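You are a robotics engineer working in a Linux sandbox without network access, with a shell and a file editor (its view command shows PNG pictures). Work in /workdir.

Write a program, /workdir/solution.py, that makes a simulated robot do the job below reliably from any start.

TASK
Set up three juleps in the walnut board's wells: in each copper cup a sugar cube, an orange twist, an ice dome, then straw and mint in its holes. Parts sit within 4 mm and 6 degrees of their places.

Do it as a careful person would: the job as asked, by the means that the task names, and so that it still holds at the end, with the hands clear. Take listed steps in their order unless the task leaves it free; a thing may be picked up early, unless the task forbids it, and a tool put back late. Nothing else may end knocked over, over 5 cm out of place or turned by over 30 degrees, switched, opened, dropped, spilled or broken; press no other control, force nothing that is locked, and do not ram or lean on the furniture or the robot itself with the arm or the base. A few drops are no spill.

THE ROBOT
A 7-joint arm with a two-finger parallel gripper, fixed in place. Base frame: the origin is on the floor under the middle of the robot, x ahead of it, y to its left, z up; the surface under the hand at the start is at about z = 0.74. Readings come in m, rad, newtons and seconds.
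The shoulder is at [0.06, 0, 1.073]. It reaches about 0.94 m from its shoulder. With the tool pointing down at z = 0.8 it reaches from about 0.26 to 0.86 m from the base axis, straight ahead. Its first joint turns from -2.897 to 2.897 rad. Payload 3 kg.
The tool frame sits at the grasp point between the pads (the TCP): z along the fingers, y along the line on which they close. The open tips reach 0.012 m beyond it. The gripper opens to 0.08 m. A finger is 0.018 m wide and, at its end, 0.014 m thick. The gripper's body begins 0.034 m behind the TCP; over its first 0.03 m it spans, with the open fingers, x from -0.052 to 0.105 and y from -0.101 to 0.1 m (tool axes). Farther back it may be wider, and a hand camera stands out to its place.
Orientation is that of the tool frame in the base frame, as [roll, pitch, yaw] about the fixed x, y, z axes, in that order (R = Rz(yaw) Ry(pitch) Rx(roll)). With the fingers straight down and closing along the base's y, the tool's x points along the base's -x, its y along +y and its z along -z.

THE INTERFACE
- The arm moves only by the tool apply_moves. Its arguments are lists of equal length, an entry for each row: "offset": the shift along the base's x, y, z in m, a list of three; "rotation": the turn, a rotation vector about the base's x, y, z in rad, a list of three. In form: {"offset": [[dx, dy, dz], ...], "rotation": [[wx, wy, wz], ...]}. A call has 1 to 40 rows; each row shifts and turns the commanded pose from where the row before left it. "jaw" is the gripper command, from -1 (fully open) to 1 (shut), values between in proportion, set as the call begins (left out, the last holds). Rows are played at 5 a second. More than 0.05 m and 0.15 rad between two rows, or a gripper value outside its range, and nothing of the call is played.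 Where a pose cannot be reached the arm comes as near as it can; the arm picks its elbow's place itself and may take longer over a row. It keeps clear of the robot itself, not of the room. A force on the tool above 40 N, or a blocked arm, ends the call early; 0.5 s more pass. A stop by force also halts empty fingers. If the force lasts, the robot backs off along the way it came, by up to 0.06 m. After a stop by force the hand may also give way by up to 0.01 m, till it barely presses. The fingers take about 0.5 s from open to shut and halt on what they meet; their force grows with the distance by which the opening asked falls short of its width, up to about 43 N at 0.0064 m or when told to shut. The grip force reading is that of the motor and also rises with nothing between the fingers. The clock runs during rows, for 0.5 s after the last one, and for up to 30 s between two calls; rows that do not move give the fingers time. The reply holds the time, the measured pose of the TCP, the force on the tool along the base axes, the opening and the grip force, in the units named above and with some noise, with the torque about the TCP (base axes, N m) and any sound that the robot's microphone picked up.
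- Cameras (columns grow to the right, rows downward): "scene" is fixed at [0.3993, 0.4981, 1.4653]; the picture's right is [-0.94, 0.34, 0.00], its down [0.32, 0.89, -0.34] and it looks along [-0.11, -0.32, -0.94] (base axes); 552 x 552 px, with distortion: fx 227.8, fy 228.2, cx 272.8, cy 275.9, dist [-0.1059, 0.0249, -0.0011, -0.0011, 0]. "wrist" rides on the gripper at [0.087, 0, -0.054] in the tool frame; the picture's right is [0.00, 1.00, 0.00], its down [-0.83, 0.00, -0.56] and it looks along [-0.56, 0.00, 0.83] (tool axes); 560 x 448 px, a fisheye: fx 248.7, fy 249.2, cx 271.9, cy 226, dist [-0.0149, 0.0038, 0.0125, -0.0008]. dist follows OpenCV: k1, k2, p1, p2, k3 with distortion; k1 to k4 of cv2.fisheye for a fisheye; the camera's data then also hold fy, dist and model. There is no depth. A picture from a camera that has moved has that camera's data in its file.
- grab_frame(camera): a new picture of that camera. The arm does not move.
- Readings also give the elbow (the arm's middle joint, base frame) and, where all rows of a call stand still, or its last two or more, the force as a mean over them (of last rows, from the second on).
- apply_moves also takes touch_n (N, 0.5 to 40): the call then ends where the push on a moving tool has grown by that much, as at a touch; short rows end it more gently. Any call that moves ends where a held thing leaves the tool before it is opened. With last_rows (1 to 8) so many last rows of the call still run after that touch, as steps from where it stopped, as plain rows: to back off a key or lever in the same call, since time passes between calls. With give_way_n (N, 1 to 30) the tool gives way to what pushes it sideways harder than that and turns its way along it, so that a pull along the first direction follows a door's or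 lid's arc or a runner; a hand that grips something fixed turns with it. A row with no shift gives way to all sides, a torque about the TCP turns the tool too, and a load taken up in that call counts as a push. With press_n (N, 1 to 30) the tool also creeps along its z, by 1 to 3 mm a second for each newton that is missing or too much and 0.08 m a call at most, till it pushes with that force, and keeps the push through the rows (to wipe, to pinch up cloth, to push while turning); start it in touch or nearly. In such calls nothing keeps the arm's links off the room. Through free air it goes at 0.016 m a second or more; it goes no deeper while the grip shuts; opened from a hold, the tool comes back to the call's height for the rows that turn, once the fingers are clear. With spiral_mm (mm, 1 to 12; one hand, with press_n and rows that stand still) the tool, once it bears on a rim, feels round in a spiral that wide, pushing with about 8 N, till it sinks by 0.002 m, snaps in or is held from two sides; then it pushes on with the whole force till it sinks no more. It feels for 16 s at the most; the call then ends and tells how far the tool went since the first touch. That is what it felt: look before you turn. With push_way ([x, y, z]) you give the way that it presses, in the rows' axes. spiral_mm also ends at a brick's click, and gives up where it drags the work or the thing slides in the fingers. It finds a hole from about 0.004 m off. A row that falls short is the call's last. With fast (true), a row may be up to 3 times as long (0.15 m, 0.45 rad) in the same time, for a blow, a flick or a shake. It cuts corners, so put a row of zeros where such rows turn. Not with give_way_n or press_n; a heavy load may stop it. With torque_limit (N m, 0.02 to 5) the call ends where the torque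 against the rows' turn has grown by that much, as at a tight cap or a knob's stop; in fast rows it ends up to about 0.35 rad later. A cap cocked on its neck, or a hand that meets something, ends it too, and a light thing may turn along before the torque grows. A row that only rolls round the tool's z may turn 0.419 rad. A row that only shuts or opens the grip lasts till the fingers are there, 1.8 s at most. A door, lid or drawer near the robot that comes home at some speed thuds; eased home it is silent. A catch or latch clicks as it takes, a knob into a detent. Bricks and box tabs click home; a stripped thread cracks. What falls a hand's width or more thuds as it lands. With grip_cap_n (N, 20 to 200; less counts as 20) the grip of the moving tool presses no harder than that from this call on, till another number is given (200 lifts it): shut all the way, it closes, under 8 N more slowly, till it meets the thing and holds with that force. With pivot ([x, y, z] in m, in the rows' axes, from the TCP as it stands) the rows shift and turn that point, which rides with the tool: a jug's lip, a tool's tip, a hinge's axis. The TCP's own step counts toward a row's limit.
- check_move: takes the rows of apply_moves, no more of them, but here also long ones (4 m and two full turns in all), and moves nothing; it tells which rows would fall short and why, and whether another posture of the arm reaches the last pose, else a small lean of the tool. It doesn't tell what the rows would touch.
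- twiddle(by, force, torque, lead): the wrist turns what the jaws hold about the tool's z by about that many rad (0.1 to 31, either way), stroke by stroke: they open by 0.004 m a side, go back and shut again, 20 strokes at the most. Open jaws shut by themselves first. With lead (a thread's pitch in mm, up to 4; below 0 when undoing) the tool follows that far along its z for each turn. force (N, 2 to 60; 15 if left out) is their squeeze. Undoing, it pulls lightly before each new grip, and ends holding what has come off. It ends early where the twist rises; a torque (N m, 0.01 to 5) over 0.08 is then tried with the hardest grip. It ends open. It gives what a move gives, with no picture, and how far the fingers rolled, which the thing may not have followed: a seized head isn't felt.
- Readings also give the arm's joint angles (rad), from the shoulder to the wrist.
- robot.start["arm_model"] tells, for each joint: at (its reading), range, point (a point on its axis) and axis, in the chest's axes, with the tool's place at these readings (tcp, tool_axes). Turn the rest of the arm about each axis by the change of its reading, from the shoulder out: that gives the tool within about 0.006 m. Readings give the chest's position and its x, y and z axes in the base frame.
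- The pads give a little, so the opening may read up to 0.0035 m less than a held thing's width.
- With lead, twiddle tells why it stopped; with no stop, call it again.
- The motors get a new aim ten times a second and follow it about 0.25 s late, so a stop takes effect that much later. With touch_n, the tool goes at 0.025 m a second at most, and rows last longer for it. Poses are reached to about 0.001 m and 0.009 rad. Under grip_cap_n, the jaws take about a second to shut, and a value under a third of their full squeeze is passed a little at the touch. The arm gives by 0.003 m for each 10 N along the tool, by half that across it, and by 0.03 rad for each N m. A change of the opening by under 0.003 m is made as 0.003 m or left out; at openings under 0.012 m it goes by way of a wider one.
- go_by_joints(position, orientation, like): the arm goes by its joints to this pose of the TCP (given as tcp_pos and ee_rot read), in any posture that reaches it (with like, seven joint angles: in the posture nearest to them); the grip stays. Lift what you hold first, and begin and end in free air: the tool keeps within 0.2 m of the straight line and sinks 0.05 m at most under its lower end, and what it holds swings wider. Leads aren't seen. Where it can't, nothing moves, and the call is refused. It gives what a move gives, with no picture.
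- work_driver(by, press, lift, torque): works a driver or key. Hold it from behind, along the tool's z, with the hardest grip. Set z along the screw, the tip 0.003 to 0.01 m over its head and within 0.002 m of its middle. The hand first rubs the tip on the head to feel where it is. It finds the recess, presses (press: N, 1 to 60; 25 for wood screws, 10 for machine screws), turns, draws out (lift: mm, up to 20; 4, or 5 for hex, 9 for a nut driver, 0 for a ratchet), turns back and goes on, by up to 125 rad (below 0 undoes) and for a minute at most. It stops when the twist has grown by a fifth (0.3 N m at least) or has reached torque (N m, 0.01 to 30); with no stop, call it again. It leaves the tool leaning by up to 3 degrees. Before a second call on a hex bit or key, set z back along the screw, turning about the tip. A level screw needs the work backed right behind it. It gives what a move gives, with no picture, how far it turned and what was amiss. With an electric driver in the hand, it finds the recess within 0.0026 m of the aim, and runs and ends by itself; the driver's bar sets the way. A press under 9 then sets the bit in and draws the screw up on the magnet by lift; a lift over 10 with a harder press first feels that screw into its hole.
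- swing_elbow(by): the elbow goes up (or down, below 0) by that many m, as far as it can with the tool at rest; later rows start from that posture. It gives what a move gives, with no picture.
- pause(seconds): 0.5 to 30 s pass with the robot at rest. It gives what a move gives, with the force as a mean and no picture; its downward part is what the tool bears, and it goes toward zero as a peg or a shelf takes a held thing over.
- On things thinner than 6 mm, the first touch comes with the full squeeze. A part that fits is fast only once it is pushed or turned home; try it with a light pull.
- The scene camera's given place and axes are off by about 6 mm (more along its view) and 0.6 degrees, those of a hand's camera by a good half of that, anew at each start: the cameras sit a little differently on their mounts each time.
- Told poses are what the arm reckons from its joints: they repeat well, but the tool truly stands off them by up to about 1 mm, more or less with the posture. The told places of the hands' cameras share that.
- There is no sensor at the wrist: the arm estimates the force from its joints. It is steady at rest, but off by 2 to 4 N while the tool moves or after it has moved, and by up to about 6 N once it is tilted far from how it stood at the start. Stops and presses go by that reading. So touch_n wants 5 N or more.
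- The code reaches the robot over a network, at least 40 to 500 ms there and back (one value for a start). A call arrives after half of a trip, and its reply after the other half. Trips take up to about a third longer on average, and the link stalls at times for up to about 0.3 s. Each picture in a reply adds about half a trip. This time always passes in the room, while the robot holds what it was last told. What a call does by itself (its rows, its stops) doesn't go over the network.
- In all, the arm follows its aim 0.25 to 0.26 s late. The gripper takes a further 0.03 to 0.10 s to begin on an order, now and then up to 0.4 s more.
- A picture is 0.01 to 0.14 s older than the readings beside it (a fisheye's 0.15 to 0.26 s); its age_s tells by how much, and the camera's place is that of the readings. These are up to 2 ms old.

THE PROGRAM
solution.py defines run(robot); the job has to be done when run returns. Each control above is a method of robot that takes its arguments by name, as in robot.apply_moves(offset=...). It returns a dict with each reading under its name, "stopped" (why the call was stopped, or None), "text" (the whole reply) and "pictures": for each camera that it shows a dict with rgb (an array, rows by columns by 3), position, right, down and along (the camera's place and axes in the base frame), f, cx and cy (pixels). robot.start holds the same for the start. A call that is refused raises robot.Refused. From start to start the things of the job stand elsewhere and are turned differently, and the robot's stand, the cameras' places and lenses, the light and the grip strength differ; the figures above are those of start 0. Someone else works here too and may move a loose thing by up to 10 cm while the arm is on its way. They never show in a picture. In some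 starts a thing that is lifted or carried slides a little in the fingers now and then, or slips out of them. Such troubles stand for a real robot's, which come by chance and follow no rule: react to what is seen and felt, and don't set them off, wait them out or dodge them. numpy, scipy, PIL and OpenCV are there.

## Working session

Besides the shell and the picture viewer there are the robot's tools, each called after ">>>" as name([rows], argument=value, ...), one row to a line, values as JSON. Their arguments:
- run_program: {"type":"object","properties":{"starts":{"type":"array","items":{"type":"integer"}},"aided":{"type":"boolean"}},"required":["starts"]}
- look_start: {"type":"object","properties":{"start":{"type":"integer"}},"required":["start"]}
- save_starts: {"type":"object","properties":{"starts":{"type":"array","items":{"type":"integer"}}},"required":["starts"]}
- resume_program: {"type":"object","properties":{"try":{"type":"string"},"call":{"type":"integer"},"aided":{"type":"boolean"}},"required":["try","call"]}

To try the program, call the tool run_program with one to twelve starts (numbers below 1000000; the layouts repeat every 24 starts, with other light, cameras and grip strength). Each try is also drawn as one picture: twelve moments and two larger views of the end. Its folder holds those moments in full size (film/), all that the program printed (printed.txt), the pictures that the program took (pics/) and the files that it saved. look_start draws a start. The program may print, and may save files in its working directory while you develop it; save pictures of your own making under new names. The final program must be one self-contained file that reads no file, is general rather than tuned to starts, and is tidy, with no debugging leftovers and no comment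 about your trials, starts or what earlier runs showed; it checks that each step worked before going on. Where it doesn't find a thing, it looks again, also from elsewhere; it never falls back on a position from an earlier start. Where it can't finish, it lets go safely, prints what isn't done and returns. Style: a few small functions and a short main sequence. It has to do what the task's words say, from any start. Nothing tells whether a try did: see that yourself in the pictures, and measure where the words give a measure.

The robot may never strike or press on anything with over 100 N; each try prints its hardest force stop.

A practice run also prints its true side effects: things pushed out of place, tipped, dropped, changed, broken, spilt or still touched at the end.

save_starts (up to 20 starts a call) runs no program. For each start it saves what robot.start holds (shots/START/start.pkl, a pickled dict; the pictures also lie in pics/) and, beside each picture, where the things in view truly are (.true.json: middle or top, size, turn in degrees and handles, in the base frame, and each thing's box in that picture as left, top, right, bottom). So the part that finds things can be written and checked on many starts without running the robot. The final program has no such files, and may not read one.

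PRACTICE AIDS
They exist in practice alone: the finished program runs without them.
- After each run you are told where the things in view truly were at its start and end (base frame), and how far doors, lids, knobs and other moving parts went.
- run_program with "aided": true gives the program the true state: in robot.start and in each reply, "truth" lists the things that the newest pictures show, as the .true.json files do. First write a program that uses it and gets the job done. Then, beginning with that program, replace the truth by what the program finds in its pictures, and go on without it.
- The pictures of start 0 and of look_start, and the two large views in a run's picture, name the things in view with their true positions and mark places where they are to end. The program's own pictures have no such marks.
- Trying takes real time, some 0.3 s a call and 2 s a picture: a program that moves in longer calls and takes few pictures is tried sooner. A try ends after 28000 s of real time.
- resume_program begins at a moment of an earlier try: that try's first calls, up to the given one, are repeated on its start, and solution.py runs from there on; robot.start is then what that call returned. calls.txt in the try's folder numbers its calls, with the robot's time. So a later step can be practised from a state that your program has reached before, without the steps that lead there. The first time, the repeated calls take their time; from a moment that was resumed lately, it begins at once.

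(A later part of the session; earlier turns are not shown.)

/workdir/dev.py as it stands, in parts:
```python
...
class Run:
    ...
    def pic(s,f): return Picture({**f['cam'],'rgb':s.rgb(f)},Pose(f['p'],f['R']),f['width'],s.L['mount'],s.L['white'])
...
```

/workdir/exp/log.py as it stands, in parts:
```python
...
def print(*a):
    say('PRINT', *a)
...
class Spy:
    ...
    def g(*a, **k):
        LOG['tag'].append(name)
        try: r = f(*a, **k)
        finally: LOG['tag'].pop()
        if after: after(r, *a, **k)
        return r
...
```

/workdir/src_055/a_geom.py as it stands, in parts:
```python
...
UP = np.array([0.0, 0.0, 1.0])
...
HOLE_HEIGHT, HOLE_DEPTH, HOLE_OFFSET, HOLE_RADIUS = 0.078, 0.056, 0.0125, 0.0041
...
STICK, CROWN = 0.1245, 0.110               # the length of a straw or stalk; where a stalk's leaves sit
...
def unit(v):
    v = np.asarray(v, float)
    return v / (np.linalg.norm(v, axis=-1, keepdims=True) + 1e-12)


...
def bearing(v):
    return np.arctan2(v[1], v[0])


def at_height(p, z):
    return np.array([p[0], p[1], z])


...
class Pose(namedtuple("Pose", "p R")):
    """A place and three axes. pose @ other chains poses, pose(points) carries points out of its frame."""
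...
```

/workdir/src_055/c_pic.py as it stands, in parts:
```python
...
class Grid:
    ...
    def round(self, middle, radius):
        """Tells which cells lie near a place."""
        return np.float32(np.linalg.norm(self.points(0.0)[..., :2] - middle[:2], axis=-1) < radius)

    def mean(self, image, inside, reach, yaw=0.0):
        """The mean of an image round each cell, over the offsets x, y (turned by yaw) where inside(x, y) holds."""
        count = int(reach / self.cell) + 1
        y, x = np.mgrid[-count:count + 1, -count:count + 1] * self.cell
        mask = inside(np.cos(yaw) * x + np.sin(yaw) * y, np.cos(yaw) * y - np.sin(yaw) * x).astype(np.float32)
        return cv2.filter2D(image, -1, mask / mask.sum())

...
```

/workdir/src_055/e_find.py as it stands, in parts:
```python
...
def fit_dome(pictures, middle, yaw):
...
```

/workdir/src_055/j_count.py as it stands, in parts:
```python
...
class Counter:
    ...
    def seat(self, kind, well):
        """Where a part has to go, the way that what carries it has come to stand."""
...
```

View /workdir/v/a.png

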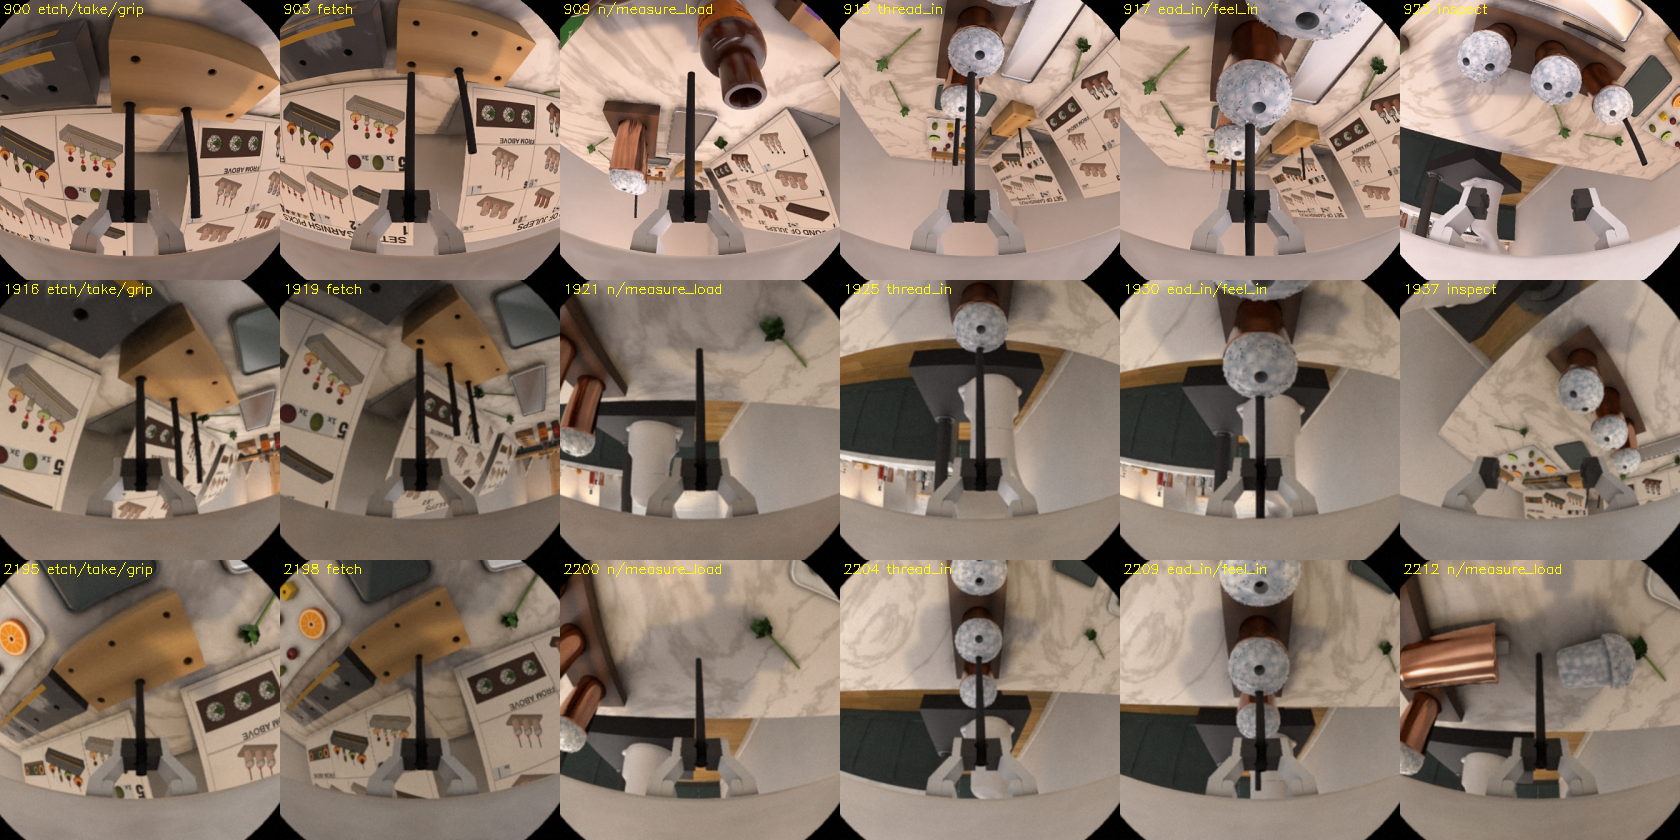

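```bash
cd /workdir && cat > t147.py <<'E'
from dev import *
for d in sorted(glob.glob('/workdir/runs/05[15]_start*')):
    n=os.path.basename(d); r=Run(n); F=r.F; C=r.L['calls']
    for i,f in enumerate(F[:-2]):
        if f['tag'].endswith('thread_in') and f['load']=='straw' and 'put_back' not in f['tag']:
            m=F[i-1]; g=next(x for x in F[i::-1] if x['tag'].endswith('fetch') and x['load'])
            h0,h1=Pose(*g['held']),Pose(*f['held'])
            tool=Pose(f['p'],f['R']); q=tool@h1; mid=q(STICK/2*UP)
            ts=[t for t in f['truth'] if t['name'].endswith('straw') and np.linalg.norm(np.array(t['centre'])-mid)<0.03]
            back=-unit(at_height(f['R'][:,0],0)); A=np.array([back,np.cross(UP,back),UP])
            stop=any(c['stopped'] for c in C[f['call']:F[i+1]['call']])
            nxt=F[i+2]; ok='again' if nxt['load'] else 'rel'
            # hole as this picture sees it
            p=r.pic(f); seat=Pose(*r.L['seats'][('straw',f['step'][1])]) if ('straw',f['step'][1]) in r.L['seats'] else None
            dome=fit_dome([p],seat(np.array([-HOLE_OFFSET,0,HOLE_DEPTH])),bearing(seat.R[:,0])) if seat else None
            print(n,f['call'],'tilt %.1f'%np.arccos(-f['R'][2,2]),'moved',(A@f['R']@(h1.p-h0.p)*1e3).round(1),'true',(A@(np.array(ts[0]['centre'])-mid)*1e3).round(1) if ts else '-', 'f %.1f'%np.mean([c['finger_force'] for c in C[g['call']:f['call']] if c['finger_force']]),'STOP' if stop else '',ok,
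                  'along board %.1f'%(back@seat.R[:,0]) if seat else '')
E
python3 t147.py | cut -c1-150
```

```text
051_start112 705 tilt 0.0 moved [ 1.3 -0.3  0. ] true [-2.1 -0.2  1.4] f 1.4  rel along board 1.0
051_start112 761 tilt 0.0 moved [ 0.5 -0.1 -0. ] true - f 1.9  rel along board 1.0
051_start112 819 tilt 0.0 moved [ 0.3 -0.1 -0. ] true [-2.2  0.7  0.2] f 1.9  rel along board 1.0
051_start113 889 tilt 0.0 moved [0.  0.3 0. ] true [ 0.   0.2 -1.3] f 1.3  rel along board 1.0
051_start113 949 tilt 0.0 moved [ 0.8  0.1 -0. ] true - f 2.2  rel along board 1.0
051_start113 1006 tilt 0.0 moved [-0.1  0.2 -0. ] true [-0.3  0.2 -6.1] f 0.8  rel along board 1.0
051_start114 799 tilt 0.0 moved [-2.3  0.  -0. ] true [ 0.9 -0.  -7.4] f 1.3 STOP again along board 1.0
051_start114 810 tilt 0.0 moved [ 2.4 -0.1 -2.5] true [-1.1  0.1 -1.1] f 1.3  rel along board 1.0
051_start114 864 tilt 0.0 moved [ 1.3  0.1 -0. ] true [-0.2 -0.5  0. ] f 1.7  rel along board 1.0
051_start114 924 tilt 0.0 moved [-0.7  0.1  0. ] true - f 1.2 STOP again along board 1.0
051_start114 942 tilt 0.1 moved [ 4.7 -0.3 22.2] true - f 1.1  rel along board 1.0
051_start115 1062 tilt 0.0 moved [ 1.   0.1 -0. ] true [ 0.3 -0.3  0.8] f 2.2  rel along board 0.5
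051_start115 1135 tilt 0.0 moved [ 0.6  0.2 -0. ] true [ 0.4  0.3 -0. ] f 1.6  rel along board 1.0
051_start115 1200 tilt 0.0 moved [ 0.4 -0.   0. ] true [ 0.5  0.4 -2.9] f 1.6  rel along board 1.0
051_start116 853 tilt 0.4 moved [ 2.1 -0.1 -0. ] true [-0.5 -0.1  0.3] f 1.1  rel along board 1.0
051_start116 908 tilt 0.4 moved [ 1.8 -0.3 -0. ] true [-0.7  0.1 -0. ] f 1.5  rel along board 1.0
051_start116 978 tilt 0.6 moved [ 1.2 -0.2  0. ] true - f 1.3  rel along board 0.9
051_start118 1094 tilt 0.0 moved [ 0.5 -0.5 -0. ] true [0.8 0.1 0.1] f 1.5  rel along board 1.0
051_start118 1148 tilt 0.0 moved [ 1.4 -0.6 -0. ] true [ 0.6 -0.  -0.4] f 1.3  rel along board 1.0
051_start118 1204 tilt 0.2 moved [ 0.3  0.1 -0. ] true [-0.5 -0.   0.6] f 1.2  rel along board -0.9
051_start119 1828 tilt 0.6 moved [ 1.1  0.3 -0. ] true [-0.8  0.3  1.2] f 1.0 STOP again along board 1.0
051_start119 1841 tilt 0.6 moved [ 6.1  0.8 -0.9] true [-3.1 -0.1  7.9] f 0.9 STOP again along board 1.0
051_start119 1863 tilt 0.4 moved [28.2  1.6 25.7] true [ 0.5 -0.3 18.3] f 0.9  rel along board 1.0
051_start119 1997 tilt 0.6 moved [ 2.5  0.6 -0. ] true - f 1.4  rel along board 1.0
051_start131 737 tilt 0.2 moved [-1.1  0.   0. ] true [ 0.9 -0.2 -5. ] f 0.8  rel along board 1.0
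051_start131 812 tilt 0.2 moved [0.1 0.1 0. ] true [ 0.4  0.1 -0. ] f 1.9  rel along board 1.0
051_start131 876 tilt 0.2 moved [ 0.6  0.  -0. ] true - f 1.4  rel along board 1.0
055_start101 705 tilt 0.0 moved [ 1.1 -0.3 -0. ] true [ 0.7 -0.1 -0.2] f 1.9  rel along board 1.0
055_start101 755 tilt 0.0 moved [ 1.3  0.3 -0. ] true [ 0.2 -0.2 -0.2] f 1.8  rel along board 1.0
055_start101 831 tilt 0.0 moved [0.7 0.1 0. ] true [ 0.2 -0.3  0.6] f 1.8  rel along board 1.0
055_start107 870 tilt 0.2 moved [ 0.1 -0.1  0. ] true [-0.3  0.1 -1.8] f 1.2  rel along board 1.0
055_start107 936 tilt 0.2 moved [-4.  -0.2 -0.1] true [ 3.3  0.4 -6.3] f 0.7 STOP again along board 1.0
055_start107 952 tilt 0.2 moved [ 1.   0.2 23.2] true [  2.6   0.1 -12.5] f 0.7  rel along board 1.0
055_start108 907 tilt 0.0 moved [ 0.3 -0.2 -0. ] true [ 0.1 -0.6 -3.7] f 1.7  rel along board 1.0
055_start108 979 tilt 0.0 moved [ 1.6 -0.3 -0. ] true [-0.8  0.2  0. ] f 2.1  rel along board 1.0
055_start108 1041 tilt 0.0 moved [ 1.9  0.1 -0. ] true [-0.9 -0.3  0.3] f 2.6  rel along board 1.0
055_start112 774 tilt 0.0 moved [ 1.3 -0.7 -0. ] true [-1.7  0.5  1.6] f 1.3  rel along board 1.0
055_start112 842 tilt 0.0 moved [ 0.1 -0.3  0. ] true - f 1.9  rel along board 1.0
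055_start112 895 tilt 0.0 moved [-2.3 -0.3 -0. ] true [-1.9  0.6 -5.4] f 0.8  rel along board 1.0
055_start113 827 tilt 0.0 moved [ 0.6 -0.1  0. ] true [-0.7  1.   0.6] f 2.3  rel along board 1.0
055_start113 889 tilt 0.0 moved [-0.1  0.3  0. ] true - f 2.0  rel along board 1.0
055_start113 939 tilt 0.0 moved [-0.1  0.2  0. ] true [-0.1 -0.4 -0.6] f 1.4  rel along board 1.0
055_start114 814 tilt 0.0 moved [ 0.7  0.2 -0. ] true - f 1.6  rel along board 1.0
055_start114 887 tilt 0.0 moved [ 0.4 -0.2  0. ] true [ 1.1  0.2 -5.7] f 0.6  rel along board 1.0
055_start114 971 tilt 0.0 moved [ 1.1 -0.3 -0. ] true [-0.6  0.1 -0.7] f 1.8  rel along board 1.0
055_start119 1925 tilt 0.6 moved [ 2.5  0.4 -0. ] true - f 1.1  rel along board 1.0
055_start119 2055 tilt 0.6 moved [ 0.4  0.7 -0. ] true [-0.7 -0.5  0.2] f 1.3  rel along board 1.0
055_start119 2204 tilt 0.2 moved [-3.1  0.2 -0. ] true [ 0.9 -0.5 -6.7] f 1.6 STOP again along board 1.0
055_start142 1015 tilt 0.0 moved [ 0.5  0.1 -0. ] true - f 2.5  rel along board 1.0
055_start142 1066 tilt 0.0 moved [ 1.2  0.2 -0. ] true [-0.9 -0.2 -0.7] f 1.6  rel along board 1.0
055_start142 1131 tilt 0.2 moved [ 0.3 -0.2  0. ] true [ 0.4  0.8 -1.8] f 2.1  rel along board -0.9
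055_start21 955 tilt 0.0 moved [ 0.5  0.1 -0. ] true [ 0.1  0.9 -1.7] f 1.6  rel along board 1.0
055_start21 1013 tilt 0.0 moved [-1.2  0.1 -0. ] true [ 0.3  1.1 -5.2] f 1.3 STOP again along board 1.0
055_start21 1024 tilt 0.1 moved [ 5.9 -0.2 23.5] true [-0.9  1.  -2.1] f 1.3  rel along board 1.0
055_start21 1098 tilt 0.0 moved [ 1.9  0.1 -0. ] true - f 2.5 STOP again along board 1.0
055_start21 1109 tilt 0.0 moved [ 2.   0.2 12.1] true - f 1.9 STOP again along board 1.0
055_start21 1120 tilt 0.0 moved [ 0.2  0.1 21.5] true - f 1.8  rel along board 1.0
055_start73 840 tilt 0.0 moved [-2.5 -0.1 -0. ] true [ 1.7  0.3 -6.4] f 0.8 STOP again along board 1.0
055_start73 852 tilt 0.0 moved [ 4.4 -0.2 22.1] true [ 0.4  0.4 -4.3] f 0.8  rel along board 1.0
055_start73 903 tilt 0.0 moved [ 0.8 -0.1 -0. ] true [-1.  -0.1  0.5] f 1.6  rel along board 1.0
055_start73 1011 tilt 0.0 moved [-0.4 -0.1 -0. ] true - f 1.2  rel along board 1.0
055_start74 798 tilt 0.2 moved [ 1.  -0.1 -0. ] true [0.  0.3 0.6] f 1.9  rel along board 1.0
055_start74 894 tilt 0.2 moved [-0.3  0.2  0. ] true [ 0.1 -0.6 -2.2] f 1.8  rel along board 1.0
055_start74 986 tilt 0.2 moved [-1.   0.3  0. ] true - f 1.3  rel along board 1.0
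055_start75 840 tilt 0.4 moved [-2.6 -0.1 -0. ] true [ 2.   0.4 -5.1] f 1.7  rel along board 1.0
055_start75 913 tilt 0.6 moved [ 4.  -0.3 -0.1] true - f 1.1  rel along board 1.0
055_start75 1017 tilt 0.6 moved [ 1.4 -0.3 -0. ] true [-1.1  0.  -1.7] f 1.5  rel along board 1.0
```

```bash
cd /workdir && wc -l src/*.py && cat src/a_geom.py src/b_arm.py
```

```text
   181 src/a_geom.py
   161 src/b_arm.py
   148 src/c_pic.py
   101 src/d_cal.py
   218 src/e_find.py
    79 src/f_peek.py
   202 src/f_stick.py
   155 src/g_room.py
   173 src/h_plan.py
   112 src/h_push.py
   212 src/i_hand.py
   141 src/j_count.py
   592 src/k_job.py
  2475 total
"""Sets up three juleps in the walnut board's wells, as the recipe card shows them.

The hand camera surveys the counter and finds the parts. Each part is then looked at closely, gripped in
a way that keeps the hand clear at both ends, put in its place and checked there.
"""
from collections import namedtuple
from contextlib import suppress
from copy import copy
from itertools import chain, islice, product

import cv2
import numpy as np
from scipy import ndimage
from scipy.optimize import least_squares
from scipy.spatial.transform import Rotation

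UP = np.array([0.0, 0.0, 1.0])
TOOL_DOWN = np.diag([-1.0, 1.0, -1.0])
LENS = np.array([0.087, 0.0, -0.054])      # the hand camera's nominal place in the tool frame
PAD = (0.009, 0.0092, 0.0094)              # a finger pad's half width, thickness and reach beyond the TCP
FINGERTIP = 0.012

COUNTER = 0.74
FLOOR = 0.004                              # the thickness of a cup's floor, of the dish and of the ice pan
BOARD_SIZE = (0.135, 0.0475, 0.022)        # half length, half width, height
WELL_PITCH, WELL_RADIUS, WELL_DEPTH = 0.088, 0.0264, 0.010
CUP_HEIGHT, CUP_MOUTH, CUP_FOOT, CUP_INSIDE = 0.095, 0.0282, 0.0251, 0.022
HOLE_HEIGHT, HOLE_DEPTH, HOLE_OFFSET, HOLE_RADIUS = 0.078, 0.056, 0.0125, 0.0041
HOLE_PLAY = 0.0027                         # of a stalk, from the middle of a dome's hole to each of its four walls
CUBE_SIDE, TWIST_TOP = 0.015, 0.0115
STICK, CROWN = 0.1245, 0.110               # the length of a straw or stalk; where a stalk's leaves sit
STRAW_RADIUS, STEM_RADIUS = 0.0035, 0.0022
BLOCK_DEPTH = 0.03                         # of the holes in which straws and stalks are stored
POKE_HEIGHT = 0.0028                       # of a stalk's tip over a cup's floor while it nudges

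# outline: (height, radius) pairs. seat: where its foot belongs, in the frame of what carries it.
# grip: the height at which it is held. tilts: of the tool against its axis, the best first.
# sides: the yaws at which it can be gripped. turns: in how many positions round its axis it looks the same.
# width: between the pads. pinch: the opening asked to hold it. opening: to reach round it.
Kind = namedtuple("Kind", "name outline seat grip tilts sides turns width pinch opening")
ROUND = 24
ALL_ROUND = tuple(np.arange(ROUND) * 2 * np.pi / ROUND)
BOARD = Kind("walnut board", None, None, None, None, None, 2, None, None, None)
CUP = Kind("copper cup", ((0, 0.026), (CUP_HEIGHT, 0.030)), (0, 0, BOARD_SIZE[2] - WELL_DEPTH),
           0.084, (0, 0.2, -0.2, 0.4, 0.6, 0.8, 1.0), ALL_ROUND, ROUND, 0.0585, 0.054, 0.072)
CUBE = Kind("sugar cube", ((0, 0.0105), (CUBE_SIDE, 0.0105)), (0, -0.009, FLOOR),
            0.0178, (0, 0.2, -0.2, 0.3, -0.3), ALL_ROUND[::6], 4, 0.0144, 0.011, 0.024)
TWIST = Kind("orange twist", ((0, 0.012), (0.014, 0.012)), (0, 0.0095, FLOOR),
             0.0132, (0, 0.2, -0.2, 0.3, -0.3), ALL_ROUND[::12], 1, 0.0144, 0.011, 0.023)
DOME = Kind("ice dome", ((0, 0.023), (0.05, 0.026), (0.052, 0.029), (0.066, 0.026), (0.076, 0.016), (0.08, 0.003)),
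            (0, 0, 0.045), 0.056, (0, 0.15, -0.15, 0.3, -0.3, 0.55, 0.8, 1.0), ALL_ROUND[1::2], 2, 0.056, 0.051, 0.068)
STRAW = Kind("straw", ((0, STRAW_RADIUS), (STICK, STRAW_RADIUS)), (HOLE_OFFSET, 0, HOLE_HEIGHT - HOLE_DEPTH),
             0.113, (0, 0.2, -0.15, 0.4, 0.6), ALL_ROUND, ROUND, 0.007, 0.0069, 0.018)
MINT = Kind("mint stalk", ((0, STEM_RADIUS), (0.098, STEM_RADIUS), (0.103, 0.012), (CROWN, 0.0155), (0.118, 0.012),
                           (STICK, 0.003)), (-HOLE_OFFSET, 0, HOLE_HEIGHT - HOLE_DEPTH),
            CROWN, (0, 0.3, 0.75, 0.9, 0.62, 1.1, 1.3, 1.45), ALL_ROUND, ROUND, 0.030, 0.026, 0.039)
KINDS = (BOARD, CUP, CUBE, TWIST, DOME, STRAW, MINT)


# ------------------------------------------------------------------ geometry

def unit(v):
    v = np.asarray(v, float)
    return v / (np.linalg.norm(v, axis=-1, keepdims=True) + 1e-12)


def turn(vector):
    return cv2.Rodrigues(np.asarray(vector, float))[0]


def turn_vector(matrix):
    return Rotation.from_matrix(matrix).as_rotvec()


def wrap(angle, period=2 * np.pi):
    return (angle + period / 2) % period - period / 2


def heading(angle):
    return np.array([np.cos(angle), np.sin(angle), 0.0])


def bearing(v):
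    return np.arctan2(v[1], v[0])


def at_height(p, z):
    return np.array([p[0], p[1], z])


def apart(a, b):
    """Distance between two places, seen from above."""
    return np.hypot(a[0] - b[0], a[1] - b[1])


def facing(yaw, tilt=0.0):
    """Tool axes with the fingers down, the camera looking along yaw, and the fingers tilted that way."""
    return turn(yaw * UP) @ turn([0.0, -tilt, 0.0]) @ TOOL_DOWN


def swing(a, b):
    """The shortest rotation vector that turns direction a into direction b."""
    axis = np.cross(a, b)
    return unit(axis) * np.arctan2(np.linalg.norm(axis), np.dot(a, b))


def ramp(x, low, high):
    """Goes from 0 at low to 1 at high."""
    return np.clip((x - low) / (high - low), 0.0, 1.0)


def circle(count):
    """Level directions all round."""
    angles = np.arange(count) * 2 * np.pi / count
    return np.c_[np.cos(angles), np.sin(angles), np.zeros(count)]


def ring_round(way, radius):
    """Eight offsets round a direction."""
    return radius * circle(8) @ turn(swing(UP, way)).T


def box_skin(low, high, step):
    """Points on the faces of a box."""
    axes = [np.linspace(a, b, int(abs(b - a) / step) + 2) for a, b in zip(low, high)]
    points = np.stack(np.meshgrid(*axes), -1).reshape(-1, 3)
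    return points[((points == low) | (points == high)).any(1)]


def thinned(points, cell):
    """One point from each small cube of space."""
    return points[np.unique(np.round(points / cell) @ [1e8, 1e4, 1.0], return_index=True)[1]]


class Pose(namedtuple("Pose", "p R")):
    """A place and three axes. pose @ other chains poses, pose(points) carries points out of its frame."""

    def __matmul__(self, other):
        return Pose(self.p + self.R @ other.p, self.R @ other.R)

    def __call__(self, points):
        return self.p + np.asarray(points) @ self.R.T

    def inverse(self):
        return Pose(-self.p @ self.R, self.R.T)

    def shifted(self, by):
        return Pose(self.p + by, self.R)

    def backed(self, by):
        return self.shifted(-by * self.R[:, 2])

    def spun(self, angle):
        return Pose(self.p, self.R @ turn(angle * UP))


class Part:
    """A thing of the job. Its frame sits under its middle, z along its axis, x to the right once it is in place."""

    def __init__(self, kind, foot, yaw=0.0, way=UP, quality=1.0):
        self.kind, self.quality = kind, quality
        self.pose = Pose(np.array(foot, float), turn(swing(UP, way)) @ turn(yaw * UP))

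    foot = property(lambda self: self.pose.p)
    way = property(lambda self: self.pose.R[:, 2])
    yaw = property(lambda self: bearing(self.pose.R[:, 0]))
    middle = property(lambda self: self.pose(UP * (self.kind.outline[-1][0] / 2 if self.kind.outline else 0.0)))

    def face(self, yaw):
        """Of the positions that the pictures can't tell apart, takes the one nearest to yaw."""
        self.pose = self.pose.spun(yaw + wrap(self.yaw - yaw, 2 * np.pi / max(self.kind.turns, 2)) - self.yaw)
        return self


def skin(kind, step=0.0015):
    """Points on the surface of a thing, in its own frame."""
    if kind is BOARD:
        return box_skin([-BOARD_SIZE[0], -BOARD_SIZE[1], BOARD_SIZE[2]], BOARD_SIZE, step)
    corners = np.array([(0.0, 0.0), *kind.outline, (kind.outline[-1][0], 0.0)])
    rings = np.vstack([np.linspace(a, b, int(np.linalg.norm(b - a) / step) + 2) for a, b in zip(corners, corners[1:])])
    return np.vstack([height * UP + radius * circle(int(2 * np.pi * radius / step) + 3) for height, radius in rings])


# ------------------------------------------------------------------ the arm

class Kinematics:
    """The arm's joints, to tell beforehand which poses it can reach."""

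    def __init__(self, start):
        model = start["arm_model"]
        chest = np.array(start["chest position"])
        self.zero = np.array(model["at"])
        self.limits = np.array(model["range"])
        self.points = np.array(model["point"]) + chest
        self.axes = unit(model["axis"])
        self.tcp = np.array(model["tcp"]) + chest
        self.tool = Rotation.from_euler("xyz", start["ee_rot"]).as_matrix()
        self.shoulder = self.points[0]

    def forward(self, q):
        R, t, points, axes = np.eye(3), np.zeros(3), [], []
        for point, axis, angle in zip(self.points, self.axes, q - self.zero):
            points.append(R @ point + t)
            axes.append(R @ axis)
            R = R @ turn(axis * angle)
            t = points[-1] - R @ point
        return R @ self.tcp + t, R @ self.tool, np.array(points), np.array(axes)

    def azimuth(self, p):
        return bearing(p - self.shoulder)

    def split(self, pose):
        """A tool orientation as its lean from straight down and a yaw within the last joint's range."""
        lean = swing(-UP, pose.R[:, 2])
        yaw = bearing(-(turn(-lean) @ pose.R)[:, 0])
        middle = self.azimuth(pose.p) - self.limits[6].mean()
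        return lean, middle + wrap(yaw - middle)

    def swivel(self, q):
        """How far the elbow is swung aside from its highest place."""
        shoulder, elbow, wrist = self.forward(q)[2][[0, 3, 4]]
        normal = unit(np.cross(wrist - shoulder, elbow - shoulder))
        return np.arcsin(abs(normal[2]) / np.hypot(*unit(wrist - shoulder)[:2]) / 1.001)

    def wound_up(self, q):
        """Tells whether the elbow is swung far aside, the shoulder near its stop, or the wrist flipped over."""
        return self.swivel(q) > 0.5 or abs(q[0]) > 2.6 or (q[5] < 0 and abs(q[4]) > 1)

    @staticmethod
    def unease(q):
        """A cost for an elbow that is stretched or folded, and for a wrist so straight that it may flip over."""
        return 2 * ramp(q[3], 0.8, 0.5) + 2 * ramp(q[3], 2.7, 3.0) + 2 * ramp(q[5], 0.25, -0.1)

    def forearm(self, q):
        """Points round the forearm, which bends to one side between its two ends."""
        _, _, points, axes = self.forward(q)
        rim = circle(16) @ turn(swing(UP, axes[5])).T
        sections = ((0.0, -0.045, 0.13, 0.054), (0.04, 0.05, 0.125, 0.044), (0.08, 0.04, 0.115, 0.042),
                    (0.12, 0.0, 0.1, 0.046), (0.16, -0.05, 0.085, 0.055), (0.21, -0.055, 0.06, 0.055))
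        return np.vstack([points[4] - back * axes[4] + side * axes[5] + radius * rim
                          for back, first, last, radius in sections for side in np.arange(first, last + 0.006, 0.012)])

    def solve(self, pose):
        """Elbow-up joint angles for a pose, or None where it lies out of easy reach."""
        low, high = self.limits[:, 0] + 0.06, self.limits[:, 1] - 0.06
        low[[2, 3, 5]], high[2] = (-0.1, 0.56, -0.2), 0.1
        azimuth = self.azimuth(pose.p)
        q = np.array([azimuth, 0.4, 0.0, 1.9, 0.0, 0.8, azimuth - self.split(pose)[1]])
        for _ in range(60):
            q = np.clip(q, low, high)
            here, axes_now, points, axes = self.forward(q)
            error = np.r_[pose.p - here, 0.3 * turn_vector(pose.R @ axes_now.T)]
            if np.linalg.norm(error) < 5e-4:
                return q
            J = np.vstack([np.cross(axes, here - points).T, 0.3 * axes.T])
            step = J.T @ np.linalg.solve(J @ J.T + 2e-4 * np.eye(6), error)
            J[:, ((q <= low) & (step < 0)) | ((q >= high) & (step > 0))] = 0.0
            step = J.T @ np.linalg.solve(J @ J.T + 2e-4 * np.eye(6), error)
            q = q + step * min(1.0, 0.4 / (np.abs(step).max() + 1e-9))
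        return None


class Arm:
    """Moves the tool to absolute poses and keeps the newest readings."""

    def __init__(self, robot):
        self.robot = robot
        self.joints = Kinematics(robot.start)
        self.read(robot.start)
        self.aim, self.resting = self.pose, False

    def read(self, reply):
        self.pose = Pose(np.array(reply["tcp_pos"]), Rotation.from_euler("xyz", reply["ee_rot"]).as_matrix())
        self.q, self.stopped = np.array(reply["joint angles"]), reply.get("stopped")
        self.width, self.squeeze = reply["grip_width"], reply["finger_force"]

    def steps(self, start, end, stride):
        """Poses from start to end, near enough to each other to be rows."""
        (lean0, yaw0), (lean1, yaw1) = self.joints.split(start), self.joints.split(end)
        angle = np.linalg.norm(lean1 - lean0) + abs(yaw1 - yaw0)
        count = int(np.ceil(max(np.linalg.norm(end.p - start.p) / stride, angle / 0.14, 1)))
        return [Pose(start.p + (end.p - start.p) * s,
                     turn(lean0 + (lean1 - lean0) * s) @ facing(yaw0 + (yaw1 - yaw0) * s))
                for s in np.arange(1, count + 1) / count]

    def miss(self):
        """How far the tool stands from its aim, a turn of a tenth of a radian counting as a centimetre."""
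        return max(np.linalg.norm(self.pose.p - self.aim.p), 0.1 * np.linalg.norm(turn_vector(self.pose.R @ self.aim.R.T)))

    def play(self, *poses, stride=0.04, **options):
        """Sends the rows that lead through the poses; tells whether they all ran."""
        path = [self.aim]
        for pose in poses:
            path += self.steps(path[-1], pose, stride)
        self.resting = len(poses) > 2 and poses[-1] is poses[-3]
        for first in range(0, len(path) - 1, 40):
            part = path[first:first + 41]
            self.read(self.robot.apply_moves(
                offset=[(b.p - a.p).tolist() for a, b in zip(part, part[1:])],
                rotation=[turn_vector(b.R @ a.R.T).tolist() for a, b in zip(part, part[1:])], **options))
            self.aim = part[-1]
            if self.stopped or self.miss() > 0.012:
                self.aim, self.resting = self.pose, False
                return False
        return True

    def move(self, *poses, **options):
        """Goes through the poses, making up for a small shortfall; tells whether the last one was reached."""
        for _ in range(3):
            if not self.play(*poses, **options):
                return False
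            if self.miss() < 0.002:
                return True
            self.aim, poses = self.pose, poses[-1:]
        return False

    def feel(self, *poses):
        """Goes slowly through the poses; tells whether it got there without touching anything."""
        return self.play(*poses, touch_n=6)

    def rest(self):
        if not self.resting:
            self.play(self.aim, self.aim, self.aim)

    def open(self, width, rows=2):
        self.play(*[self.aim] * rows, jaw=float(np.clip(1 - width / 0.04, -1, 1)), grip_cap_n=20)
        self.resting = False

    def by_joints(self, pose):
        """Goes to a pose in free air and takes the elbow-up posture there."""
        like = self.joints.solve(pose)
        if like is not None:
            with suppress(self.robot.Refused):
                self.read(self.robot.go_by_joints(position=pose.p.tolist(), like=like.tolist(),
                                                  orientation=Rotation.from_matrix(pose.R).as_euler("xyz").tolist()))
                self.aim, self.resting = self.pose, False

    def raise_elbow(self):
        if self.joints.swivel(self.q) > 0.15:
            with suppress(self.robot.Refused):
                self.read(self.robot.swing_elbow(by=0.2))
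                self.move(self.aim)
```

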